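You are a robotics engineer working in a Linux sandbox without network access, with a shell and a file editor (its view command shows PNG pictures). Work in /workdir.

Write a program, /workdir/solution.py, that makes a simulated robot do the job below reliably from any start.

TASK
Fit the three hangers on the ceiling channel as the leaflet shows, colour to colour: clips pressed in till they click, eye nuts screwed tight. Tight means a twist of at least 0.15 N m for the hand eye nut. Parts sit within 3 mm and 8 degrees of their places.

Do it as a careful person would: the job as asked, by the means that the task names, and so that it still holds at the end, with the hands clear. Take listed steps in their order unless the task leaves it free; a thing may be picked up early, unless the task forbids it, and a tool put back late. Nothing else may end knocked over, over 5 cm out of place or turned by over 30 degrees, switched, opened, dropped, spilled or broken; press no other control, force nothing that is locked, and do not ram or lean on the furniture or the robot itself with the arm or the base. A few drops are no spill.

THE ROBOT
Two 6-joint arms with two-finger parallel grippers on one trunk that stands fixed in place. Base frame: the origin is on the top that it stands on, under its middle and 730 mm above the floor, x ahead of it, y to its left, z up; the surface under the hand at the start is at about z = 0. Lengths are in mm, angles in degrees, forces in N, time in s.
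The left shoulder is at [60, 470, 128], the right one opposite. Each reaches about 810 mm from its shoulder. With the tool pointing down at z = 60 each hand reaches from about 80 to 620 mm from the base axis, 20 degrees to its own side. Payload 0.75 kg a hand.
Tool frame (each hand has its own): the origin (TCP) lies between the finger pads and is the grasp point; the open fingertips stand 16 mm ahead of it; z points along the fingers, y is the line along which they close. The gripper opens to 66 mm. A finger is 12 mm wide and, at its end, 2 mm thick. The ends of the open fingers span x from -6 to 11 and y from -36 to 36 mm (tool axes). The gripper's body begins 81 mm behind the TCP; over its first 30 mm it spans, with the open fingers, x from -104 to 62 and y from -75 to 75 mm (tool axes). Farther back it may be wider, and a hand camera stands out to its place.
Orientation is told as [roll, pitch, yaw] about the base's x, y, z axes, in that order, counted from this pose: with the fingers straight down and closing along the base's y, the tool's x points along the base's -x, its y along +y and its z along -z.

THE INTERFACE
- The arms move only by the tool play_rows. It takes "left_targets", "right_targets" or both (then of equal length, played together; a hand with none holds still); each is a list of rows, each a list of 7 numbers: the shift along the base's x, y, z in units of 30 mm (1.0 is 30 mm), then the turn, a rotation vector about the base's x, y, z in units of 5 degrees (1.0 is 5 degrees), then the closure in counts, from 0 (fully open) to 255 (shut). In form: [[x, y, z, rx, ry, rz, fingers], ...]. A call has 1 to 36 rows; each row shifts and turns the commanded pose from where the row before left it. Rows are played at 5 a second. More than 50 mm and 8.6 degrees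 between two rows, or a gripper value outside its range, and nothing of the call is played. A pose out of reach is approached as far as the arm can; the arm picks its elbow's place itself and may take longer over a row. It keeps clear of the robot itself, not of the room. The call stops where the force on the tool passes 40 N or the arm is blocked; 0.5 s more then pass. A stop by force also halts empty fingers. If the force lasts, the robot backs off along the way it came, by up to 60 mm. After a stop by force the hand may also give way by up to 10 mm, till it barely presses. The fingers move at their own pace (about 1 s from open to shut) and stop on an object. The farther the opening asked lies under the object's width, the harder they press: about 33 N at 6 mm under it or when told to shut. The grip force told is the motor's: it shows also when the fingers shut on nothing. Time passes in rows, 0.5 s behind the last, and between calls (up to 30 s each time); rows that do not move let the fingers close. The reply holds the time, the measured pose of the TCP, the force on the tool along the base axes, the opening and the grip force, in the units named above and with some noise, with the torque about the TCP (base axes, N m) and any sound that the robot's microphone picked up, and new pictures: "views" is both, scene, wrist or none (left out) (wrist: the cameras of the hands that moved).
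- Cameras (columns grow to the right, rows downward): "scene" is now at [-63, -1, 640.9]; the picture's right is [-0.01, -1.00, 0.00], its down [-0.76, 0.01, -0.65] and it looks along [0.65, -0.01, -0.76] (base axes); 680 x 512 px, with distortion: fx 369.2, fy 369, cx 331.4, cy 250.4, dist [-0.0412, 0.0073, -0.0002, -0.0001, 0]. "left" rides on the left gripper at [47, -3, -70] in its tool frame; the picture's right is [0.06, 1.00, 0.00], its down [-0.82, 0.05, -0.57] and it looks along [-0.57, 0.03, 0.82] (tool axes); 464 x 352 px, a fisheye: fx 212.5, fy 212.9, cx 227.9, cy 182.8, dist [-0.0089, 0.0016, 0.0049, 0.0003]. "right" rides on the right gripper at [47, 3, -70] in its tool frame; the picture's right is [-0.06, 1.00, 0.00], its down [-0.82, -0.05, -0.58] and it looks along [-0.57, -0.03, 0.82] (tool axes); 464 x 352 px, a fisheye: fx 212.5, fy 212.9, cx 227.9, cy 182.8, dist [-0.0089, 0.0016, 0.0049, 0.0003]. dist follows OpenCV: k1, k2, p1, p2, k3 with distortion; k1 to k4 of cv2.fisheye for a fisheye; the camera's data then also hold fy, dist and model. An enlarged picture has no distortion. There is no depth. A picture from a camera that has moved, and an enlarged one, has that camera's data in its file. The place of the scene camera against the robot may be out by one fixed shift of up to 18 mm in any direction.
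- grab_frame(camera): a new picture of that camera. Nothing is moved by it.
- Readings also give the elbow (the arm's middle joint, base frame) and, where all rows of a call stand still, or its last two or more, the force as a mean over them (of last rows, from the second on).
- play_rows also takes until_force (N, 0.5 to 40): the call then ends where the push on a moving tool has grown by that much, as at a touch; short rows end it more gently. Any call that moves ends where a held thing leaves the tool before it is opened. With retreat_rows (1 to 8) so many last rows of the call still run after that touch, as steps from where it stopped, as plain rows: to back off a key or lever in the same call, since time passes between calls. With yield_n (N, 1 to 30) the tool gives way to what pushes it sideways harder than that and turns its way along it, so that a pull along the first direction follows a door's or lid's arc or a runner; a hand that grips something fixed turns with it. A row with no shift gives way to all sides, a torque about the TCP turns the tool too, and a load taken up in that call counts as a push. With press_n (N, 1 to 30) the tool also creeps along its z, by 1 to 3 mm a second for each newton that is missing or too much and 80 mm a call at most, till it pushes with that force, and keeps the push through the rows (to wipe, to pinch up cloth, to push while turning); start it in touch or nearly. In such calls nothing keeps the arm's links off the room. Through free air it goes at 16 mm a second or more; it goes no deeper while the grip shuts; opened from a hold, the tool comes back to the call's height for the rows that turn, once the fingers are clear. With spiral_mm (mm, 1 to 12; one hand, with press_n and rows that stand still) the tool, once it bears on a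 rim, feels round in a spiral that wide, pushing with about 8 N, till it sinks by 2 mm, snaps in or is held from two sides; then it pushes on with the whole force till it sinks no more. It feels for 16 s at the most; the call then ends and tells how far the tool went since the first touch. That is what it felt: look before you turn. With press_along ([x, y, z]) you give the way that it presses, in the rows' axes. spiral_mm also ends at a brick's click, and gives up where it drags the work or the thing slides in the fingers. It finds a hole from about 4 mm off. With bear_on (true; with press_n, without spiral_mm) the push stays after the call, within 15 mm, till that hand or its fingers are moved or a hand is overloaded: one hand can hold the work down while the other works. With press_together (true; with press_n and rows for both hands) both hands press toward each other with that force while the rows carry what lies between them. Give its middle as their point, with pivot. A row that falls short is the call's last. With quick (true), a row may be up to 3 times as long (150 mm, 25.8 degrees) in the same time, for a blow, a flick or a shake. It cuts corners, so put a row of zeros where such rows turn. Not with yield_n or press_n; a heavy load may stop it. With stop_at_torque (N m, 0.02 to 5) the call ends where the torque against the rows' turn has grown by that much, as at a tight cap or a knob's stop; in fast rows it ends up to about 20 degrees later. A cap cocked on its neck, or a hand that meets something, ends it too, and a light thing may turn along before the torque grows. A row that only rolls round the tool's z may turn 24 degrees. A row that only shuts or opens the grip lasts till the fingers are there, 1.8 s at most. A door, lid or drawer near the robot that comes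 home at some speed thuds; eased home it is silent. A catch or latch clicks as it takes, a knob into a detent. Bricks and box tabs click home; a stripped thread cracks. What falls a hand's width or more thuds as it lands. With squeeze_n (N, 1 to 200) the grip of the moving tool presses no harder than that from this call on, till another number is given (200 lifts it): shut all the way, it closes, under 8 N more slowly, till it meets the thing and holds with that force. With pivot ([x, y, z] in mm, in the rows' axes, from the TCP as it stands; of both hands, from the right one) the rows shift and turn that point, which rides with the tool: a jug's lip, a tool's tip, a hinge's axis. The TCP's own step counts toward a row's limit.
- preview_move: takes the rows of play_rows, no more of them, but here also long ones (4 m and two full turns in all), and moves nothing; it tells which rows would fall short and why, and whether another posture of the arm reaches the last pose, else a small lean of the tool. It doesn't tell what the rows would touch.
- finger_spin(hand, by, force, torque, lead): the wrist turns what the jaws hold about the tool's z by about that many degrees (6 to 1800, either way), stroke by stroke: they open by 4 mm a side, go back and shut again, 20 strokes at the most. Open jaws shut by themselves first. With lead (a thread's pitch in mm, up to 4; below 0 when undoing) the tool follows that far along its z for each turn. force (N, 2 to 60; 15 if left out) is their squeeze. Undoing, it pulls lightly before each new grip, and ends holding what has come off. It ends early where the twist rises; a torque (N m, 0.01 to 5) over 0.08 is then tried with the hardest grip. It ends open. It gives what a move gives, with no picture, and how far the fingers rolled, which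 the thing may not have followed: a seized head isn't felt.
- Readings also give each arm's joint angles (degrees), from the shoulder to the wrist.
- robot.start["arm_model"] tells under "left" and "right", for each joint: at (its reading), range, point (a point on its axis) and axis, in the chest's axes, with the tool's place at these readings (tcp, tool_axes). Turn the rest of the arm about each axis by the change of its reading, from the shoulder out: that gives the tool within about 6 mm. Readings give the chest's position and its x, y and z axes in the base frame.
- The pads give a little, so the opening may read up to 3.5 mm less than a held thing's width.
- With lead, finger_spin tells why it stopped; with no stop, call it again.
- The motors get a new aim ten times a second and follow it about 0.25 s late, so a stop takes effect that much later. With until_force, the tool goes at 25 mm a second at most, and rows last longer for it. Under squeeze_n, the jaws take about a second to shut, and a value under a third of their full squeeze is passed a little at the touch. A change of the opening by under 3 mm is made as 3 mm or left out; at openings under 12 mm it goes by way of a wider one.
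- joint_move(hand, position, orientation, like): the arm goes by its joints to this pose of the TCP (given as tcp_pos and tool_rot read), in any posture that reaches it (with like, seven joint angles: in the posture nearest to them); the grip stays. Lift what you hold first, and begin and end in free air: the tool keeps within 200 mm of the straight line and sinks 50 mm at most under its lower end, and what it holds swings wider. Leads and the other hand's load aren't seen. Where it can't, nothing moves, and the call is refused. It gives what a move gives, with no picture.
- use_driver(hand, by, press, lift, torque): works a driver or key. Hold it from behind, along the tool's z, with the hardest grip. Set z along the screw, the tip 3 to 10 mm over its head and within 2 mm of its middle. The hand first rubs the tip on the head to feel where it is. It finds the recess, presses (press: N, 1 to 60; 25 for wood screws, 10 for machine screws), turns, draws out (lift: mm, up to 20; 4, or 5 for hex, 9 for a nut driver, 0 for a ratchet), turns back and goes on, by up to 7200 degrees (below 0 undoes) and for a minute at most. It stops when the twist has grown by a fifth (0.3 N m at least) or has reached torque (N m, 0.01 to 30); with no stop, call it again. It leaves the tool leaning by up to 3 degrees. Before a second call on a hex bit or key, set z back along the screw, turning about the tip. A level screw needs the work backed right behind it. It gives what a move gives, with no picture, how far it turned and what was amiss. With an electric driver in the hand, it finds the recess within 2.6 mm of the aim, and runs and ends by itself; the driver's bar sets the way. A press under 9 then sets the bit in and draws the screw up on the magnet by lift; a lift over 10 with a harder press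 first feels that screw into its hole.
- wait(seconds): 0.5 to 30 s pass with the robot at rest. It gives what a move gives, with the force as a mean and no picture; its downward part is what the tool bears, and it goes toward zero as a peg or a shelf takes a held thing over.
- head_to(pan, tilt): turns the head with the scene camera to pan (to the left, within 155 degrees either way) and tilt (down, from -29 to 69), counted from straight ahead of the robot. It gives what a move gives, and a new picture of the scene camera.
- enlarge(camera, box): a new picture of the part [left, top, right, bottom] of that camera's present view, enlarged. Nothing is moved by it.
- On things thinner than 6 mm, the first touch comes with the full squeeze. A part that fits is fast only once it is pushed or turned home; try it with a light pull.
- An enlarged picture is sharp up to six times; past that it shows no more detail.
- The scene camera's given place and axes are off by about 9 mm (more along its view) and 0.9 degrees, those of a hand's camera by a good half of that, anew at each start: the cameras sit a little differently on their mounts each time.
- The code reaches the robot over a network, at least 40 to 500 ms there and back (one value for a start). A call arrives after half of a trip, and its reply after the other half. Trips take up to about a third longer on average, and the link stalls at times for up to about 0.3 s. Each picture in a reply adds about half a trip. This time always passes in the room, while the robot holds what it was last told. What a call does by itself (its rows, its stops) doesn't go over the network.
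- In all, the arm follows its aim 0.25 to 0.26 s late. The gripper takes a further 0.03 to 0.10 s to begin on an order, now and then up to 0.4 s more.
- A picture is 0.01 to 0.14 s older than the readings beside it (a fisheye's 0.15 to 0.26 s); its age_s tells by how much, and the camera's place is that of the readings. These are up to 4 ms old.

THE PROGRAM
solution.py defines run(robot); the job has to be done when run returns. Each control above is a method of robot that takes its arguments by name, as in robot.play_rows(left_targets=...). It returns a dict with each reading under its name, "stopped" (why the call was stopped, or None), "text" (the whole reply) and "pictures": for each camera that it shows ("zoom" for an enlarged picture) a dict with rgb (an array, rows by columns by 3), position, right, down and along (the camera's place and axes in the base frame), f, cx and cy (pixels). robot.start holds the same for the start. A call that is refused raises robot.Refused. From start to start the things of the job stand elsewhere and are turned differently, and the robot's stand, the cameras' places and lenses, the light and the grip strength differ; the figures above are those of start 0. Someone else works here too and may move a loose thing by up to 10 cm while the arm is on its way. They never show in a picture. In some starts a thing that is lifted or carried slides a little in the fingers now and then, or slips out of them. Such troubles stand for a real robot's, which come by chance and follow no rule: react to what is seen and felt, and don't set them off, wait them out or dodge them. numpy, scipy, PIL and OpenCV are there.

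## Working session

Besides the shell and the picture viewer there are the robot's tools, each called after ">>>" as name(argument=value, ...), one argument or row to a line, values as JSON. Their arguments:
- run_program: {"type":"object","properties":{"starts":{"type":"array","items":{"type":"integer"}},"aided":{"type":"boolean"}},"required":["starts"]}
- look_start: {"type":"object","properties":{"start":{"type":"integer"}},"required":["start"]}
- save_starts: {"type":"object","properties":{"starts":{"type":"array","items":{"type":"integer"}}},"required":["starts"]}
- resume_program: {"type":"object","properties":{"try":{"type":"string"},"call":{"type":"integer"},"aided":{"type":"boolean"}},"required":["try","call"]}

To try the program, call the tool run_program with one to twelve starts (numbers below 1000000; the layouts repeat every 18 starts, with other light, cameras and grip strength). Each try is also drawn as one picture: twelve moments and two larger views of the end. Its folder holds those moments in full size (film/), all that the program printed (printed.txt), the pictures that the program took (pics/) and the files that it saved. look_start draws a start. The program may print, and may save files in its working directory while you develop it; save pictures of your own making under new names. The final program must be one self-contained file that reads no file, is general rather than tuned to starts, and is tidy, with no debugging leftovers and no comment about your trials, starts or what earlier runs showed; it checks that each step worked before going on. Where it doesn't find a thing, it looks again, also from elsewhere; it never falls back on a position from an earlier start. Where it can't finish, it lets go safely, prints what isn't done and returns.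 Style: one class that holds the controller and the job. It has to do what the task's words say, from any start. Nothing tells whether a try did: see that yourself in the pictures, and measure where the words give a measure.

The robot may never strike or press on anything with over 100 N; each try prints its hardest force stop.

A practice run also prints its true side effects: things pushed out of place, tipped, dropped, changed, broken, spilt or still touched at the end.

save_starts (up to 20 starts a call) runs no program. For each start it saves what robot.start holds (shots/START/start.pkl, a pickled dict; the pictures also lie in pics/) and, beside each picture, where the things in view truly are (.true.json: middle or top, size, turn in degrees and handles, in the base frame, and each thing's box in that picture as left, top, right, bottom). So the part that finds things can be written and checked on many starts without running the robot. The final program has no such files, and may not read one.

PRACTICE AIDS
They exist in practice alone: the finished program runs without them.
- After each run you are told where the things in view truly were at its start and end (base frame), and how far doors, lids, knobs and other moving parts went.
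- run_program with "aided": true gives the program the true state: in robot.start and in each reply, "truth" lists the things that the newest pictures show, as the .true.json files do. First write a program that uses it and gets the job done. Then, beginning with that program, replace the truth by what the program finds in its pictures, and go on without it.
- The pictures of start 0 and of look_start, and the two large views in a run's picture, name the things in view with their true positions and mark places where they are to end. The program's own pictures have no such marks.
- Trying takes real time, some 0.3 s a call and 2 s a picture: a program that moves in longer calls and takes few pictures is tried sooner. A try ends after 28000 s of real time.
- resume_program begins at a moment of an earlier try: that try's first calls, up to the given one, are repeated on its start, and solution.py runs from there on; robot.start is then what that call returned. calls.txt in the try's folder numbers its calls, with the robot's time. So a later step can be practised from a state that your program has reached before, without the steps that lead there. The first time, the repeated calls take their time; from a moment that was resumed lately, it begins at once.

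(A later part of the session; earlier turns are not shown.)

```bash
cd /workdir; cat src/e_robot.py | sed -n 1,520p
```

```text
# ---------------------------------------------------------------- the controller and the job

SLACK = np.array([0.31, 0.5, 0.43, 0.17, 0.12, 0.28])  # how far a moving joint trails its command
DROOP = np.array([0, 0.15, 0.14, 0.7, 0.6, 0])  # how far a joint hangs under its command, per N m of the arm's weight
COMPLIANCE = 0.21  # how far a joint gives way to a push, per N m
ROW_UNITS = np.array([30, 30, 30, 5, 5, 5])
SIDE = {"left": 1, "right": -1}
HOP = 12.0
FIRST_TURN, LAST_TURN = -160.0, 165.0  # where the last joint begins and ends screwing
TIGHT, VERY_TIGHT = 0.28, 0.5  # N m as read, of which the wrist's own friction is about 0.05
SQUEEZE = {"clip": 200, "damper": 9, "nut": 200}
STAND_OFF, HOVER = 45.0, 40.0  # how far from a part the hand looks at it, and how high a held part waits over its place
# Where the right hand looks at the texture to learn its errors: x, y, z, yaw, and lean about its own x and y.
LESSONS = ((250, -380, 210, 0, 0, 0), (290, -260, 190, 70, 20, 0), (230, -160, 180, 150, 0, 15),
           (250, -120, 170, 40, -20, -30), (210, -200, 170, -50, -25, 0), (290, -330, 160, -110, 0, -20),
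           (330, -300, 160, -10, 30, -35))

# Where the right hand looks for parts that the scene camera does not show: x, y and yaw.
LOOKOUTS = ((290, -420, 0), (270, -230, 20), (230, -100, 50), (300, -250, 130), (330, -400, -70), (200, -200, 170))


def eased(length, pace):
    """The distances after each row of a move that speeds up to pace and slows down again."""
    count = 1
    while True:
        rows = np.arange(count)
        speeds = np.minimum(pace, np.minimum(0.2 * (rows + 1), 0.04 * (count - rows) ** 1.6))
        if speeds.sum() >= length:
            return np.cumsum(speeds) * length / speeds.sum()
        count += 1


def look_out(kind, goal, grip):
    """The place for a held part from which the hand's camera sees both the part and its goal."""
    return shifted(goal, (ENTRY[kind] + 22) * EZ - 30 * (goal @ inverse(grip))[:3, 0])


def holding(hand, joints):
    """The command that holds the joints at these angles."""
    return joints - DROOP * gravity_torques(hand, joints)


class Setback(Exception):
    """A step did not work out."""


class HangerFitter:
    def __init__(self, robot):
        self.robot, self.reading, self.heard = robot, robot.start, ""
        self.arms = {}
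        for hand in HANDS:
            arm = self.arms[hand] = Record(closure=0, errors=np.zeros(21), sightings=[], held=None)
            self.take_reading(hand)
            self.guess_command(hand)
            arm.lens = make_view(robot.start["pictures"][hand])
            arm.mount = inverse(forward(hand, arm.joints)) @ arm.lens.told
        self.scene = make_view(robot.start["pictures"]["scene"])
        self.board = self.chart = None
        self.parts, self.seats, self.cloth, self.working = [], {}, [], None
        self.floor = [obstacle(TABLE, room=0.4)]
        self.fixtures = [obstacle(MAST, pose(position=(-60, 0, 0)))] + [
            obstacle(ARM_FOOT, pose(position=SHOULDER[hand] * [1, 1, 0])) for hand in HANDS]

    # ------------------------------------------------------------ readings and moves

    def call(self, name, **arguments):
        try:
            reply = getattr(self.robot, name)(**arguments)
        except self.robot.Refused as refusal:
            raise Setback(f"{name} was refused: {refusal}") from None
        self.heard += reply.get("heard") or ""
        if "right_tcp_pos" in reply:
            self.reading = reply
            for hand in HANDS:
                self.take_reading(hand)
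        return reply

    def told_tool(self, hand):
        rotation = Rotation.from_euler("xyz", self.reading[hand + "_tool_rot"], degrees=True).as_matrix()
        return pose(rotation @ DOWN, self.reading[hand + "_tcp_pos"])

    def take_reading(self, hand):
        """Updates the joints, which the tool's pose tells more finely than their own readings."""
        coarse = np.delete(self.reading[hand + "_joint angles"], 2) * ([-1, 1, 1, -1, 1, -1] if hand == "left" else 1)
        fine = backward(hand, self.told_tool(hand))
        self.arms[hand].joints = fine if fine is not None and np.abs(fine - coarse).max() < 1.5 else coarse

    def guess_command(self, hand):
        """At the start and after a stop the commanded pose is known only roughly."""
        arm = self.arms[hand]
        arm.command, arm.aim, arm.lead, arm.anchored = self.told_tool(hand), arm.joints, 0, False

    def anchor(self, hand):
        """Commands a pose just over the tool's, from which the rows can be counted exactly."""
        arm, command = self.arms[hand], shifted(self.told_tool(hand), 6 * EZ)
        try:
            reply = self.call("joint_move", hand=hand, position=command[:3, 3].tolist(),
                              orientation=self.reading[hand + "_tool_rot"], like=self.reading[hand + "_joint angles"])
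        except Setback:
            return
        self.guess_command(hand)
        if not reply["stopped"]:
            arm.command, arm.anchored = command, True

    def tool(self, hand):
        return true_tool(hand, self.arms[hand].errors, self.arms[hand].joints)

    def opening(self, hand):
        return self.reading[hand + "_grip_width"]

    def send(self, hand, aims, **options):
        """Plays commanded joint angles as rows, in the steps that the robot resolves, and gives the last reply."""
        arm = self.arms[hand]
        for first in range(0, len(aims), 36):
            rows, command = [], arm.command
            for aim in aims[first:first + 36]:
                step = gap(command, forward(hand, aim))
                step = np.r_[step[:3].round(1), step[3:].round(2)]
                rows.append((step / ROW_UNITS).tolist() + [arm.closure])
                command = nudged(command, step)
            reply = self.call("play_rows", **{hand + "_targets": rows}, **options)
            arm.command, arm.aim, arm.lead = command, aim, 0
            if reply["stopped"]:
                self.guess_command(hand)
                self.log("STOPPED", reply["stopped"], reply[hand + "_force"], reply[hand + "_moment"])
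                if arm.held and "left the tool" in reply["stopped"]:
                    self.lose(hand)
                if "stop_at_torque" not in options:
                    raise Setback(reply["stopped"])
                break
        return reply

    def follow(self, hand, path, pace=0.8):
        """Eases through joint angles, making up for each joint's droop and for its slack in the way that it goes."""
        path = np.vstack([self.arms[hand].joints, path])
        dense, leads = [path[0]], [np.zeros(6)]
        for a, b in zip(path, path[1:]):
            count = int(np.abs(b - a).max() / 4) + 1
            dense += [a + (b - a) * (i + 1) / count for i in range(count)]
            share = np.clip((b - a) / 0.06, -1, 1)
            leads += [SLACK * share + leads[-1] * (1 - np.abs(share)) * 0.5] * count
        poses = [forward(hand, q) for q in dense]
        steps = np.array([gap(a, b) for a, b in zip(poses, poses[1:])])
        sizes = np.max([norm(steps[:, :3]) / 40, norm(steps[:, 3:]) / 6.5, np.abs(np.diff(dense, axis=0)).max(1) / 12], 0)
        lengths = np.r_[0, np.cumsum(sizes + 1e-6)]
        times = eased(lengths[-1], pace)
        wanted = np.array([np.interp(times, lengths, column) for column in np.transpose(dense)]).T
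        aims = [holding(hand, q) + leads[i] for q, i in zip(wanted, np.searchsorted(lengths, times - 1e-9))]
        self.send(hand, aims + aims[-1:])
        self.arms[hand].lead = leads[-1]

    def slopes(self, hand, tip):
        """How a frame that rides on the tool moves for a degree of each joint."""
        arm, at = self.arms[hand], self.tool(hand) @ tip
        return np.array([gap(at, true_tool(hand, arm.errors, arm.joints + 0.1 * e) @ tip) * 10 for e in np.eye(6)]).T

    def remedy(self, hand, tip, step):
        """The change of the joints that makes a small step; the first joint is too coarse for that."""
        weights = np.array([1, 1, 1, 0.6, 0.6, 0.6])
        return np.r_[0, np.linalg.lstsq(self.slopes(hand, tip)[:, 1:] * weights[:, None], step * weights, rcond=None)[0]]

    def hop(self, hand, joints, tip):
        """Rises a little and comes down to joint angles with the joints sliding, so that friction acts alike each time."""
        slopes, rise = self.slopes(hand, tip) * np.c_[[1, 1, 1, 1.5, 1.5, 1.5]], np.array([0.0, -1, -1, 0, 0, 0])
        level = np.delete(slopes, 2, 0)
        rise[3:5] = -np.linalg.lstsq(level[:, 3:5], level @ rise, rcond=None)[0]
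        rise *= HOP / (slopes @ rise)[2]
        sweep = np.where(np.abs(rise) < 0.6, [0, 0, 0, 0.6, 0.6, 0] * np.where(rise < 0, -1, 1), 0)
        lead = SLACK * np.sign(rise + sweep)
        left = joints - self.arms[hand].joints
        end = holding(hand, joints) + np.where(lead, 0, SLACK * np.sign(left) * (np.abs(left) > 0.15))
        top = end + rise + sweep + lead
        down = [end - lead + share * rise + max(2 * share - 1, 0) * sweep for share in np.linspace(5 / 6, 0, 6)]
        self.send(hand, [(self.arms[hand].aim + top) / 2, top, top] + down + down[-1:])
        self.arms[hand].lead = -lead

    def settle(self, hand, goal, tip=np.eye(4), within=1.0, height=1.2, tries=5):
        """Hops till a frame that rides on the tool lands within so many mm of a pose; gives the joint angles to ask for."""
        arm, joints = self.arms[hand], self.joints_at(hand, goal @ inverse(tip))
        for count in range(tries):
            if abs(joints[0] - arm.joints[0]) < 0.3:
                joints = joints + self.remedy(hand, tip, self.slopes(hand, tip)[:, 0] * (joints[0] - arm.joints[0]))
                joints[0] = arm.joints[0]
            self.hop(hand, joints, tip)
            error, bearing = gap(self.tool(hand) @ tip, goal), self.reading[hand + "_force"][2]
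            self.log("  hop", error, self.reading[hand + "_force"])
            if bearing > 4.5 and error[2] < 0.3:
                goal, error[2] = shifted(goal, (0.3 - error[2]) * EZ), 0.15 * bearing
            joints = joints + self.remedy(hand, tip, error) / (1 + 0.4 * min(count, 2))
            joints[0] = arm.joints[0]
            if norm(error[:2]) < within and abs(error[2]) < height:
                break
        return joints

    def joints_at(self, hand, tool):
        joints = joints_for(hand, self.arms[hand].errors, tool)
        if joints is None:
            raise Setback("a place is out of reach")
        return joints

    def line(self, hand, goal, pace=0.4):
        """Moves the tool straight to a true pose."""
        start = self.tool(hand)
        step = gap(start, goal)
        count = int(max(norm(step[:3]) / 15, norm(step[3:]) / 6)) + 1
        path = [self.joints_at(hand, nudged(start, step * (i + 1) / count)) for i in range(count)]
        self.follow(hand, path, pace)

    def grip(self, hand, opening, **options):
        arm = self.arms[hand]
        if np.any(arm.lead):
            self.send(hand, [arm.aim - arm.lead])
        arm.closure = int(round(255 * (1 - np.clip(opening / FULL_OPENING, 0, 1))))
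        for _ in range(4):
            reply = self.send(hand, [arm.aim] * 2, **options)
            if opening or reply[hand + "_grasp_force"] > 4:
                break

    # ------------------------------------------------------------ planning

    def things(self, but=None):
        loose = [obstacle(SHAPES[part.kind], part.place) for part in self.parts if part is not but]
        return self.fixtures + self.cloth + loose

    def moving_points(self, hand, joints):
        """The points of an arm and of what it holds, and the room that they need."""
        arm = self.arms[hand]
        points, needs = arm_points(hand, joints + arm.errors[3:9], self.opening(hand))
        points = points + arm.errors[:3]
        if arm.held:
            load = carry(true_tool(hand, arm.errors, joints) @ arm.held.grip, corners_of(SHAPES[arm.held.kind]))
            points, needs = np.vstack([points, load]), np.r_[needs, np.zeros(len(load))]
        return points, needs

    def travel(self, hand, goal):
        """Moves the tool to a pose on the lowest way that keeps well clear of everything."""
        arm = self.arms[hand]
        if not arm.anchored:
            self.anchor(hand)
        start, end = arm.joints, self.joints_at(hand, goal)
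        things = self.floor + self.things(but=arm.held)
        far = norm(gap(self.tool(hand), goal)[:3]) > 90 or np.abs(end - start).max() > 60

        def between(a, b, spacing):
            return np.linspace(a, b, int(np.abs(b - a) @ [1, 1, 1, 0.4, 0.4, 0.25] / spacing) + 2)

        def room(*path):
            return min(clearance(things, *self.moving_points(hand, q))
                       for a, b in zip(path, path[1:]) for q in between(a, b, 2.5))

        middle = between(start, end, 10)
        lows = np.array([self.moving_points(hand, q)[0][:, 2].min() for q in middle])
        ends, ways = [min(room(q, q), 20) - 2 for q in (start, end)], []
        for height, pull in ((0, 0), (68, 0), (92, 0), (125, 20), (170, 60), (230, 100), (280, 180))[far * (2 - bool(arm.held)):]:
            lifts = np.maximum(np.linspace(lows[0], lows[-1], len(lows)), height) - lows
            path = [raised(hand, q, lift, pull) for q, lift in zip(middle, lifts)]
            spare = min(room(start, path[0]) - ends[0], room(path[-1], end) - ends[1], room(*path) - (18 if far else min(ends)))
            ways.append((spare, path + [end]))
            if spare >= 0:
                break
        spare, path = max(ways, key=lambda way: way[0])
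        self.log("  travel", hand, len(ways), round(spare, 1), np.round(ends, 1), end)
        if spare < -14:
            raise Setback("there is no free way")
        self.follow(hand, path)

    def ranked(self, choices, things, keep=0.004, sink=0.0):
        """The choices of hand, hold and place that leave the hand room to come and go, the best first."""
        for choice in choices:
            arm = self.arms[choice.hand]
            choice.tool = choice.place @ choice.hold.tool
            choice.joints = joints_for(choice.hand, arm.errors, choice.tool)
            choice.cost += choice.hold.cost + 0.15 * max(20 - joint_margin(choice.joints), 0)
            if np.isfinite(choice.cost):
                choice.cost += keep * np.abs(choice.joints - arm.joints).sum()
        waiting, good = sorted((c for c in choices if joint_margin(c.joints) > 1), key=lambda c: -c.cost), []
        while waiting or good:
            good.sort(key=lambda c: -c.cost)
            if good and (not waiting or good[-1].cost <= waiting[-1].cost):
                yield good.pop()
                continue
            choice = waiting.pop()
            room = self.room_for(choice, things, sink)
            if room > -1.5:
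                choice.cost += 0.8 * max(5 - room, 0)
                good.append(choice)

    def room_for(self, choice, things, sink):
        hand, errors, least = choice.hand, self.arms[choice.hand].errors, np.inf
        for tool in [backed(choice.tool, d) for d in (0, 12, 27, STAND_OFF)] + [shifted(choice.tool, HOVER * EZ)]:
            joints = joints_for(hand, errors, tool)
            if joint_margin(joints) < 1 or np.abs(joints - choice.joints).max() > 45:
                return -np.inf
            points, needs = arm_points(hand, joints + errors[3:9], choice.hold.opening)
            points = points + (tool - forward(hand, joints + errors[3:9]))[:3, 3]
            if least < -1.5 or clearance(self.floor, points - sink * EZ, needs, 1) < 0:
                return -np.inf
            least = min(least, clearance(things, points, needs, 6))
        return least

    def fitted(self, colour):
        return [part for kind in SHAPES for part in self.parts if (part.kind, part.on) == (kind, colour)]

    def target(self, kind, colour):
        """Where a part is to end on the hanger of a colour."""
        below = self.fitted(colour)
        return (below[0].place if below else self.seats[colour]) @ pose(position=STACK[kind] * EZ)

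    def reaches_down(self, hand, point):
        tool = pointing_down(point, heading(point - SHOULDER[hand]))
        return joint_margin(joints_for(hand, self.arms[hand].errors, tool)) > 6

    def free_spots(self, part, things, origin, target, hands):
        """Flat, free spots near the way from origin to target where one of the hands reaches, each with its cost."""
        up, spots = (GRIP_HEIGHT[part.kind] + STAND_OFF) * EZ, []
        for spot in carry(self.board, grid(np.arange(-238, 110, 28), np.arange(-385, 386, 35), 0)).reshape(-1, 3):
            spot[2] = ground(self.board, spot)
            room, way = clearance(things, spot[None] + 12 * EZ, most=55), norm(spot - origin)
            reach = min((norm(spot - SHOULDER[h]) for h in hands if self.reaches_down(h, spot + up)), default=None)
            if reach and abs(beyond_board(self.board, spot)) > 32 and room > 34 and way > 40:
                spots.append(((way + norm(spot - target)) / 150 + max(reach - 500, 0) / 60 + 0.1 * (55 - room), spot))
        return sorted(spots, key=lambda each: each[0])[:24]

    def goals(self, kind, colour, hand, grasp):
        """The ways in which a part may be turned on its hanger when a hand holds it so."""
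        target, errors = self.target(kind, colour), self.arms[hand].errors
        joints = joints_for(hand, errors, target @ grasp.tool)
        if joints is None:
            return []
        yaws = {"clip": (0, 180), "damper": range(0, 360, 30), "nut": (joints[5] - FIRST_TURN,)}[kind]
        goals = [target @ pose(turn(EZ, yaw)) for yaw in yaws]
        looks = [joints_for(hand, errors, look_out(kind, goal, inverse(grasp.tool)) @ grasp.tool) for goal in goals]
        return [(0.1 * max(20 - joint_margin(q), 0), goal) for goal, q in zip(goals, looks) if joint_margin(q) > 3]

    def plan(self, part, colour, keep=0.004, things=None):
        """How to take a part, and where to: to its hanger, or else stood up on a free spot, or else laid on one."""
        things, looks_ahead = things or self.things(but=part), things is not None
        sink = np.clip(clearance(self.floor, carry(part.place, corners_of(SHAPES[part.kind]))) + 0.4, -4, 2)

        def stages():
            yield fitting_holds(part), None
            target = self.target(part.kind, colour)[:3, 3]
            hands = [h for h in HANDS if self.reaches_down(h, target + (GRIP_HEIGHT[part.kind] + STAND_OFF) * EZ)]
            spots, holds = self.free_spots(part, things, centre_of(part), target, hands), moving_holds(part)
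            for rotation, usable in ((np.eye(3), list(filter(stands_up, holds))), (part.place[:3, :3], holds)):
                yield usable, places_on(part.kind, rotation, spots)

        for stage, (holds, places) in enumerate(islice(stages(), 2 if looks_ahead else 3)):
            picks = [Record(hand=hand, hold=grasp, place=part.place, cost=0) for hand in HANDS for grasp in holds]
            for pick in islice(self.ranked(picks, things, keep, sink), 12 if stage else 40):
                drops = [Record(hand=pick.hand, hold=pick.hold, place=place, cost=cost)
                         for cost, place in (places if stage else self.goals(part.kind, colour, pick.hand, pick.hold))]
                for drop in islice(self.ranked(drops, things), 30):
                    if stage < 2 or self.plan(Record(kind=part.kind, place=drop.place), colour, things=things):
                        self.log("plan", part.kind, colour, "stage", stage, pick.hand, "%.1f %.1f" % (pick.cost, drop.cost), pick.joints.round(), drop.joints.round(), drop.place[:3, 3].round())
                        return Record(hand=pick.hand, hold=pick.hold, tool=pick.tool, goal=drop.place, final=not stage)
        return None

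    # ------------------------------------------------------------ looking

    def enlarge(self, camera, box):
        return make_view(self.call("enlarge", camera=camera, box=[int(x) for x in box])["pictures"]["zoom"])

    def scene_tiles(self, region, zoom):
        """Enlarged pictures of the scene camera that together show the points of a region."""
        pixels = np.clip(project(self.scene, region), 0, self.scene.size)
        size, low, high = self.scene.size / zoom, pixels.min(0), pixels.max(0)
        counts = np.maximum(np.ceil((high - low - size) / (0.88 * size)), 0).astype(int) + 1
        corners = [np.linspace(a, b - s, n) if n > 1 else [(a + b - s) / 2]
                   for a, b, s, n in zip(low, high, size, counts)]
        views = []
        for corner in grid(*corners, 0).reshape(-1, 3)[:, :2]:
            corner = np.clip(corner, 0, self.scene.size - size)
            if (np.abs(pixels - corner - size / 2) <= size / 2).all(1).any():
                views.append(self.enlarge("scene", np.r_[corner, corner + size]))
                views[-1].pose = self.scene.pose
        return views

    def scene_views(self, board):
        region = carry(board, grid(np.linspace(-280, 215, 9), np.linspace(-500, 540, 15), 0)).reshape(-1, 3)
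        return self.scene_tiles(region, 1000 / self.scene.focal[0])

    def survey(self):
        """Finds the board and the marks, corrects the scene camera by the board and maps the texture on and round it."""
        for pan, tilt in ((-8, 56), (10, 50), (-28, 50), (-8, 66)):
            self.scene = make_view(self.call("head_to", pan=pan, tilt=tilt)["pictures"]["scene"])
            board, clearness = find_board([self.scene])
            views = self.scene_views(board) if clearness > 0.3 else None
            if views and camera_from_board(views, board) > 0.75:
                self.seats = find_seats(views, board)
                if len(self.seats) == len(COLOURS):
                    break
        else:
            raise Setback("the channel with its three marks is not to be seen")
        self.scene.pose, self.board, self.chart = views[0].pose, board, make_map(views, board)
        self.floor.append(obstacle(BOARD, board, 0.4))
        self.fixtures += [obstacle(CHANNEL, board), obstacle(PEGS, board, 1.5),
                          obstacle(LEAFLET, find_leaflet(self.scene, board), 4)]

    def screens(self, parts):
        """The known things that are not to be taken for a loose part in a picture."""
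        feet = [([rod(105, 0, 150)], pose(position=SHOULDER[hand] * [1, 1, 0]), None) for hand in HANDS]
        marks = [(SEAT[:1], seat, colour) for colour, seat in self.seats.items()]
        return [(CHANNEL, self.board, None)] + feet + marks + [(SHAPES[p.kind], p.place, p.colour) for p in parts]

    def missing(self, parts):
        wanted = [(kind, None if kind == "nut" else colour) for kind in SHAPES for colour in COLOURS]
        for part in parts:
            wanted.remove((part.kind, part.colour))
        return wanted

    def scan(self, views):
        """Finds the loose parts and the cloth anew. A part that does not show is taken to be hidden where it was."""
        before, fitted = self.parts, [part for part in self.parts if part.on]
        self.parts = fitted + find_parts(views, self.board, self.missing(fitted), self.screens(fitted))
        for part in before:
            if (part.kind, part.colour) in self.missing(self.parts) and all(
                    norm(centre_of(part) - centre_of(other)) > 25 for other in self.parts):
                self.parts.append(part)
        self.cloth = [obstacle(shape) for shape in find_cloth(views, self.board, self.screens(self.parts))]
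        self.log("scan", *["%s %s %s %d %.2f%s;" % (p.kind, p.colour, centre_of(p).round()[:2], tilt_of(p.place), p.fit, " OLD" * any(p is q for q in before)) for p in self.parts if not p.on])

    def search(self):
        """Looks for missing parts from elsewhere, with the hands' cameras."""
        for hand, (x, y, yaw) in product(HANDS, LOOKOUTS):
            if not self.missing(self.parts):
                break
            self.use(hand)
            self.grip(hand, FULL_OPENING)
            self.travel(hand, pointing_down((x, -SIDE[hand] * y, 215), -SIDE[hand] * yaw))
            self.sight(hand)
            width = self.arms[hand].lens.size[0]
            views = [self.hand_view(hand, (left, 0, left + 240, 240)) for left in (width / 2 - 200, width / 2 - 40)]
            self.parts += find_parts(views, self.board, self.missing(self.parts), self.screens(self.parts))
            self.log("search", hand, x, y, self.missing(self.parts), view=views[0])

    def camera(self, hand):
        arm = self.arms[hand]
        return self.tool(hand) @ true_mount(arm.mount, arm.errors)

    def hand_view(self, hand, box=None):
        if box is None:
            view = make_view(self.call("grab_frame", camera=hand)["pictures"][hand])
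        else:
            view = self.enlarge(hand, box)
        view.pose = self.camera(hand)
        view.hidden = finger_mask(view, self.tool(hand), self.opening(hand))
        return view

    def sight(self, hand):
        """Finds the hand camera's true pose from the texture, and learns the arm's errors from it."""
        arm, view = self.arms[hand], self.hand_view(hand)
        expected = view.pose
        spread = locate_camera(self.chart, view, lost=len(arm.sightings) < 4)
        if spread is not None:
            weight = np.linalg.cholesky(np.linalg.inv(spread + SIGHTING_NOISE)).T
            arm.sightings.append(Record(joints=arm.joints, torques=gravity_torques(hand, arm.joints),
                                        camera=view.pose, weight=weight))
            arm.errors = fit_errors(hand, arm.mount, arm.sightings, arm.errors)
            self.log("sight", hand, gap(expected, view.pose), gap(self.camera(hand), view.pose))
        view.pose = self.camera(hand)
        return spread is not None

    def close_view(self, hand, points, margin=8.0):
        """An enlarged picture of the hand camera that shows points and so many mm round them."""
        lens = self.arms[hand].lens
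        lens.pose = self.camera(hand)
        pixels = project(lens, points)
        low, high = pixels.min(0), pixels.max(0)
        half = (high - low).max() / 2 + margin * lens.focal[0] / norm(points - lens.pose[:3, 3]).min()
        half = np.clip(half, 40, 130)
        middle = np.clip((low + high) / 2, half, lens.size - half)
        return self.hand_view(hand, np.r_[middle - half, middle + half])

    def forget(self, part):
        self.parts = [other for other in self.parts if other is not part]

    def lose(self, hand):
        arm = self.arms[hand]
        part, arm.held = arm.held, None
        self.forget(part)
        raise Setback(f"the {part.kind} has slipped out of the fingers")

    def inspect(self, hand, part):
        """Finds a part's place anew from near by."""
        self.sight(hand)
        view = self.close_view(hand, carry(part.place, corners_of(SHAPES[part.kind])), 18)
        others = self.screens([other for other in self.parts if other is not part])
        found = best_part([view] + part.views, close_up([view], centre_of(part)), part.kind, part.colour, self.board, others, part.place)
        self.log("inspect", part.kind, centre_of(found) - centre_of(part), "tilt %.1f fit %.2f edges %.2f" % (tilt_of(found.place), found.fit, found.edges), view=view, shapes=[(SHAPES[part.kind], found.place)])
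        if found.fit < 0.36:
            self.forget(part)
            raise Setback(f"the {part.kind} is no longer where it was seen")
        part.place = found.place

    def measure_grip(self, hand):
        """Finds how the held part sits between the fingers."""
        part, tool = self.arms[hand].held, self.tool(hand)
        shape = SHAPES[part.kind]
        view = self.close_view(hand, carry(tool @ part.grip, corners_of(shape)), 10)
        view.pose = inverse(tool) @ view.pose
        grip, share = find_grip(shape, part.colour, part.grip, view)
        self.log("grip", part.kind, gap(part.grip, grip), "%.2f" % share, view=view, shapes=[(shape, grip)], prior=part.grip, kind=part.kind, colour=part.colour)
        if share < 0.45:
            raise Setback(f"the {part.kind} does not show between the fingers as it should")
        part.grip = grip

    def measure_hanger(self, hand, colour, count):
        """The place of a hanger with so many parts, or of its seat if there are none; None if it does not show so."""
        shape, place = (hanger_shape(count), self.fitted(colour)[0].place) if count else (SEAT, self.seats[colour])
        view = self.close_view(hand, carry(place, corners_of(shape if count else shape[:1])), 8 if count else 16)
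        held = [(SHAPES[part.kind], self.tool(hand) @ part.grip) for part in [self.arms[hand].held] if part]
        spread = np.array([3, 3, 1 if count else 0.15, 0.2, 0.2, 1])
        found, share = fit_edges(shape, place, [view], spread, (3, 2, 1.2, 0.8, 0.5), held)
        self.log("hanger", count, gap(place, found), round(share, 2), view=view, shapes=[(shape, found)], count=count, prior=place, held=held)
        return found if share > 0.45 else None

    # ------------------------------------------------------------ handling
```

```bash
cd /workdir; cat src/e_robot.py | sed -n 520,885p
```

```text
    # ------------------------------------------------------------ handling

    def park(self, hand):
        self.travel(hand, pointing_down((270, 540 * SIDE[hand], 280)))

    def learn(self, hand):
        """Looks at the texture from several poses, which tells where the hand truly is."""
        mirror = np.array([1, -SIDE[hand], 1])
        for x, y, z, yaw, roll, pitch in LESSONS:
            yaw, roll = yaw * mirror[1], roll * mirror[1]
            self.travel(hand, pose(turn(EZ, yaw) @ turn((roll, pitch, 0)) @ DOWN, mirror * (x, y, z)))
            self.sight(hand)
        if len(self.arms[hand].sightings) < 4:
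            raise Setback(f"the {hand} hand's camera does not find its place")

    def use(self, hand):
        """Makes a hand the working one, with the other out of its way."""
        if self.working != hand:
            if self.working:
                self.park(self.working)
            self.working = hand
            if len(self.arms[hand].sightings) < 4:
                self.learn(hand)

    def approach(self, part, colour, plan):
        """Brings a hand before a part, and gives the plan that still holds when it has looked from there."""
        for _ in range(4):
            if plan is None:
                raise Setback(f"a {part.kind} lies where no hand can take it")
            hand, ready = plan.hand, backed(plan.tool, STAND_OFF)
            self.use(hand)
            self.grip(hand, plan.hold.opening)
            self.travel(hand, ready)
            self.inspect(hand, part)
            plan = self.plan(part, colour, keep=0.1)
            if plan and plan.hand == hand:
                step = gap(ready, backed(plan.tool, STAND_OFF))
                if norm(step[:3]) < 14 and norm(step[3:]) < 14:
                    return plan
        raise Setback(f"the {part.kind} does not show in one place")

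    def close_on(self, hand, part, tool, grasp):
        """Closes the fingers on a part from the tool's pose before it."""
        self.grip(hand, grasp.opening)
        self.line(hand, backed(tool, 30))
        self.line(hand, backed(tool, 5), 0.3)
        self.settle(hand, tool)
        self.grip(hand, 0, squeeze_n=SQUEEZE[part.kind])
        self.log("closed", self.opening(hand), self.reading[hand + "_grasp_force"], gap(self.tool(hand), tool))
        part.hold, part.grip = grasp, inverse(grasp.tool)
        part.grip[[0, 2], 3] += carry(inverse(self.tool(hand)), tool[:3, 3])[[0, 2]]
        if not self.holds(hand, part):
            self.release(hand, part)
            raise Setback(f"the fingers did not close on the {part.kind} as they should")

    def holds(self, hand, part):
        return -4.5 < self.opening(hand) - part.hold.width < 2.5

    def pick(self, part, plan):
        self.close_on(plan.hand, part, plan.tool, plan.hold)
        self.arms[plan.hand].held = part
        self.line(plan.hand, shifted(self.tool(plan.hand), HOVER * EZ))
        self.check_hold(plan.hand)

    def check_hold(self, hand):
        part = self.arms[hand].held
        if self.opening(hand) < 2.5:
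            self.lose(hand)
        if not self.holds(hand, part):
            raise Setback(f"the {part.kind} has slipped in the fingers")

    def bring(self, hand, place):
        """Carries the held part to a place in the air, and measures how it is held there."""
        part = self.arms[hand].held
        self.travel(hand, place @ inverse(part.grip))
        self.check_hold(hand)
        self.sight(hand)
        self.measure_grip(hand)

    def height_over(self, hand, goal):
        return (self.tool(hand) @ self.arms[hand].held.grip)[2, 3] - goal[2, 3]

    def press(self, hand, force):
        """Strains the joints so that the tool bears straight down with about that force."""
        arm = self.arms[hand]
        links, change = link_poses(hand, arm.joints), (self.reading[hand + "_force"] - force * EZ) * [0.5, 0.5, 1]
        torques = [np.cross(links[-1][:3, 3] - link[:3, 3], change) @ link[:3, :3] @ axis / 1000
                   for link, axis in zip(links, AXES)]
        reply = self.send(hand, np.linspace(arm.aim, arm.aim + COMPLIANCE * np.array(torques), 3)[1:])
        self.log("  press", force, self.tool(hand)[:3, 3], reply[hand + "_force"], reply.get("heard") or "")

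    def meets(self, hand, force, within):
        """Whether the tool, pushed down with a light force, is held within so many mm."""
        start = self.tool(hand)[2, 3]
        for _ in range(8):
            before = self.tool(hand)[2, 3]
            self.press(hand, force)
            if abs(self.tool(hand)[2, 3] - start) > within:
                break
            if self.reading[hand + "_force"][2] / force > 0.7 and abs(self.tool(hand)[2, 3] - before) < 0.6:
                return True
        return False

    def spin(self, hand, to, rate, **options):
        """Turns the tool about its own z, till the last joint reads so many degrees."""
        aim = self.arms[hand].aim
        angles = np.linspace(aim[5], to, int(abs(to - aim[5]) / rate) + 2)[1:]
        return self.send(hand, [np.r_[aim[:5], angle] for angle in angles], **options)

    def release(self, hand, part):
        self.arms[hand].held = None
        self.grip(hand, part.hold.opening)
        self.line(hand, backed(self.tool(hand), STAND_OFF), 0.3)

    def set_down(self, hand, place, above=3.0):
        """Lowers the held part from over a place till it bears on the ground, and lets go."""
        part = self.arms[hand].held
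        self.line(hand, shifted(place, above * EZ) @ inverse(part.grip), 0.3)
        for _ in range(3):
            if self.meets(hand, 5, above + 10):
                break
        self.press(hand, 0)
        part.place, part.views = self.tool(hand) @ part.grip, []
        self.log("set down", gap(place, part.place))
        self.release(hand, part)

    def put_away(self, hand):
        """Sets the held part down, upright if it can be, on a free spot near by. Its grip need not be known well."""
        part = self.arms[hand].held
        at, things = self.tool(hand) @ part.grip, self.things(but=part)
        grasp = Record(tool=inverse(part.grip), opening=part.hold.opening, cost=0)
        spots = self.free_spots(part, things, at[:3, 3], at[:3, 3], [hand])
        for rotation in (np.eye(3), at[:3, :3])[not stands_up(grasp):]:
            drops = [Record(hand=hand, hold=grasp, place=place, cost=cost) for cost, place in places_on(part.kind, rotation, spots)]
            for drop in islice(self.ranked(drops, things, 0.03), 1):
                self.travel(hand, shifted(drop.tool, HOVER * EZ))
                return self.set_down(hand, drop.place, 18)
        raise Setback(f"there is no free spot for the {part.kind}")

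    # ------------------------------------------------------------ fitting

    def aim(self, hand, goal, colour):
        """Measures the held part and its hanger from beside it, and brings it over its place; gives that place."""
        part, below = self.arms[hand].held, self.fitted(colour)
        self.bring(hand, look_out(part.kind, goal, part.grip))
        axis = part.grip[:3, 2]
        off_axis = norm(np.cross(part.grip[:3, 3] + GRIP_HEIGHT[part.kind] * axis, axis))
        if angle_between(axis, -EZ) > (4 if part.kind == "nut" else 8) or off_axis > (3 if part.kind == "nut" else 6):
            raise Setback(f"the {part.kind} sits askew in the fingers")
        found = self.measure_hanger(hand, colour, len(below))
        if found is None:
            raise Setback(f"the {colour} hanger does not look as it should")
        goal = found @ inverse(below[0].place if below else self.seats[colour]) @ goal
        self.line(hand, shifted(goal, (ENTRY[part.kind] + HOP) * EZ) @ inverse(part.grip))
        return goal

    def entries(self, hand, goal, colour):
        """Sets the held part on its hanger again and again, feeling round; gives its place whenever it goes in."""
        part = self.arms[hand].held
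        entry = ENTRY[part.kind]
        for radius in (1.0, 2.0):
            place = self.aim(hand, goal, colour)
            joints = self.settle(hand, shifted(place, (entry + 4) * EZ), part.grip, 0.8, 2, 4)
            for offset in np.vstack([np.zeros((2, 3)), radius * circle(4) @ goal[:3, :3].T]):
                self.hop(hand, joints + self.remedy(hand, part.grip, np.r_[offset - 6 * EZ, 0, 0, 0]), part.grip)
                miss = gap(self.tool(hand) @ part.grip, shifted(place, offset))
                self.log("  attempt", offset, miss, self.reading[hand + "_force"])
                joints = joints + 0.4 * self.remedy(hand, part.grip, miss * [1, 1, 0, 0, 0, 0])
                self.meets(hand, 5, self.height_over(hand, place) - entry + 5)
                self.log("  height", round(self.height_over(hand, place) - entry, 1))
                if self.height_over(hand, place) < entry - 2.7:
                    yield shifted(place, offset)
                    self.line(hand, shifted(place, (entry + 4) * EZ) @ inverse(part.grip), 0.2)
                    self.line(hand, shifted(place, (entry + 6) * EZ) @ inverse(part.grip))
                else:
                    self.press(hand, 0)
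            self.line(hand, shifted(self.tool(hand), 20 * EZ))
        raise Setback(f"the {part.kind} does not go on")

    def fit_clip(self, hand, goal, colour):
        """Presses the held clip into the channel till it clicks, and then a little harder."""
        part, self.heard = self.arms[hand].held, ""
        for place in self.entries(hand, goal, colour):
            self.line(hand, shifted(place, 2 * EZ) @ inverse(part.grip), 0.2)
            self.log("down", gap(place, self.tool(hand) @ part.grip))
            for force in (8, 14, 18, 22, 25, 28, 31, 33):
                self.press(hand, force)
                if "snap" in self.heard or "click" in self.heard:
                    part.on, part.place = colour, shifted(place, self.height_over(hand, place) * EZ)
                    self.log("clicked", force, gap(place, self.tool(hand) @ part.grip))
                    self.press(hand, min(force + 3, 33))
                    self.press(hand, 0)
                    return self.release(hand, part)
            self.press(hand, 0)

    def fit_damper(self, hand, goal, colour):
        """Slides the held damper down the stud into the clip's cup."""
        part = self.arms[hand].held
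        place = next(self.entries(hand, goal, colour))
        for height in (22, 15, 8, 1):
            self.line(hand, shifted(place, height * EZ) @ inverse(part.grip), 0.2)
            self.log("down", gap(place, self.tool(hand) @ part.grip), self.reading[hand + "_force"])
            if self.reading[hand + "_force"][2] > 9:
                break
        self.meets(hand, 5, 8)
        self.press(hand, 0)
        part.place = place
        self.release(hand, part)
        for pushes_left in (2, 1, 0):
            if self.measure_hanger(hand, colour, 2) is not None:
                part.on = colour
                return
            if pushes_left:
                self.push_damper(hand, place @ part.hold.tool)
        self.forget(part)
        raise Setback("the damper is not in its cup")

    def push_damper(self, hand, tool):
        """Pushes a damper down with the fingertips, one on each side of the stud."""
        self.line(hand, backed(tool, 62))
        self.grip(hand, 14)
        for height in range(54, 11, -6):
            self.line(hand, backed(tool, height), 0.2)
            if self.reading[hand + "_force"][2] > 12:
                break
        self.line(hand, backed(tool, 62))
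        self.grip(hand, 50)

    def fit_nut(self, hand, goal, colour):
        """Sets the held nut on the stud and screws it tight. It is not pulled at, which would lift the channel."""
        part = self.arms[hand].held
        part.place = next(self.entries(hand, goal, colour))
        part.on, part.tight, self.arms[hand].held = colour, False, None
        self.tighten(hand, part)

    def tighten(self, hand, part):
        """Screws the nut between the fingers on by half turns, and then in short steps till it is tight."""
        arm, bears, width = self.arms[hand], False, self.opening(hand)
        for _ in range(40):
            if arm.joints[5] > LAST_TURN - 8:
                self.press(hand, 0)
                self.grip(hand, 46)
                self.spin(hand, arm.joints[5] - 180, 20)
                over = pointing_down(part.place[:3, 3] + 68 * EZ, heading(-self.tool(hand)[:3, 0]))
                self.settle(hand, over, within=1.5, height=2, tries=3)
                self.grip(hand, 0)
                if not self.holds(hand, part):
                    break
                self.press(hand, 3)
            if bears:
                self.spin(hand, arm.aim[5] + 6, 3)
            stopped = not bears and self.spin(hand, LAST_TURN, 12, stop_at_torque=0.15)["stopped"]
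            twist, prised = self.reading[hand + "_moment"][2], self.opening(hand) > width + 1.3
            part.place = pose(turn(EZ, heading(self.tool(hand)[:3, 0])), part.place[:3, 3])
            self.log("twist", round(arm.joints[5]), twist, self.opening(hand), gap(part.place, self.tool(hand))[:3], self.reading[hand + "_force"])
            if bears and twist > (TIGHT if prised else VERY_TIGHT):
                part.tight = True
                self.log("tight", hand=hand)
                self.spin(hand, arm.aim[5] - 3, 3)
                break
            bears = bears or bool(stopped) or twist > 0.14
        self.press(hand, 0)
        self.release(hand, part)
        if not part.tight:
            raise Setback("the nut is not tight yet")

    def retighten(self, part):
        """Takes hold of a nut that is on its stud, and screws it tight."""
        things = self.things(but=part)
        picks = [Record(hand=hand, hold=grasp, place=part.place, cost=0) for hand in HANDS for grasp in fitting_holds(part)]
        for pick in islice(self.ranked(picks, things), 1):
            self.use(pick.hand)
            self.grip(pick.hand, pick.hold.opening)
            self.travel(pick.hand, backed(pick.tool, STAND_OFF))
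            self.close_on(pick.hand, part, pick.tool, pick.hold)
            return self.tighten(pick.hand, part)
        raise Setback("no hand reaches the nut")

    # ------------------------------------------------------------ the job

    def is_done(self, kind, colour):
        return any(part.kind == kind and (kind != "nut" or part.tight) for part in self.fitted(colour))

    def choose(self, kind, colour):
        """A loose part for the hanger of a colour, and a plan for it."""
        def loose():
            return [part for part in self.parts if part.kind == kind and part.colour in (colour, None) and not part.on]

        if not loose():
            self.search()
        for part in sorted(loose(), key=lambda p: (tilt_of(p.place) > 45, norm(centre_of(p) - self.seats[colour][:3, 3]))):
            plan = self.plan(part, colour)
            if plan:
                return part, plan
        raise Setback(f"no {kind} is to be seen where a hand can take it")

    def fit(self, kind, colour):
        """Fits one part, first standing it up or moving it where it can be taken from above."""
        if len(self.fitted(colour)) == len(SHAPES):
            return self.retighten(self.fitted(colour)[-1])
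        for _ in range(5):
            part, plan = self.choose(kind, colour)
            plan = self.approach(part, colour, plan)
            self.pick(part, plan)
            if plan.final:
                fitting = {"clip": self.fit_clip, "damper": self.fit_damper, "nut": self.fit_nut}[kind]
                return fitting(plan.hand, plan.goal, colour)
            self.bring(plan.hand, shifted(plan.goal, HOVER * EZ))
            self.set_down(plan.hand, plan.goal)
        raise Setback(f"the {kind} does not come to stand where it can be taken")

    def withdraw(self):
        """Lets go safely of what the working hand holds, and takes the hand out of the way."""
        hand = self.working
        for _ in range(3 * bool(hand)):
            arm = self.arms[hand]
            part = arm.held
            try:
                if part and not part.on:
                    self.follow(hand, [raised(hand, arm.joints, HOVER, 0)], 0.3)
                    if self.opening(hand) < 2.5:
                        self.lose(hand)
                    self.put_away(hand)
                elif part or self.reading[hand + "_grasp_force"] > 3 and self.opening(hand) > 2.5:
                    arm.held = None
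                    self.grip(hand, self.opening(hand) + 20)
                if self.tool(hand)[2, 3] < 170:
                    self.follow(hand, [raised(hand, arm.joints, HOVER, 0)], 0.3)
                return self.park(hand)
            except Setback as setback:
                print(f"drawing back: {setback}")

    def look_again(self):
        self.withdraw()
        self.scan(self.scene_views(self.board))

    def fit_all(self, kind):
        """Fits a kind of part on every hanger, coming back to those that gave trouble."""
        for colour in COLOURS * 6:
            if not self.is_done(kind, colour):
                try:
                    self.fit(kind, colour)
                    self.log("DONE", kind, colour)
                except Setback as setback:
                    print(f"{colour} {kind}: {setback}; looking again")
                    self.log("SETBACK", kind, colour, setback)
                    self.look_again()
        if not all(self.is_done(kind, colour) for colour in COLOURS):
            raise Setback(f"not every {kind} could be fitted")

    def run(self):
        try:
            for hand in HANDS:
                self.park(hand)
            self.survey()
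            for kind in SHAPES:
                self.look_again()
                self.fit_all(kind)
        except Setback as setback:
            print(f"stopping: {setback}")
        self.withdraw()
        left = [f"{colour} {kind}" for kind in SHAPES for colour in COLOURS if not self.is_done(kind, colour)]
        print("not done: " + ", ".join(left) if left else "all three hangers are fitted and their nuts are tight")

    def log(self, *a, **k):
        pass
```

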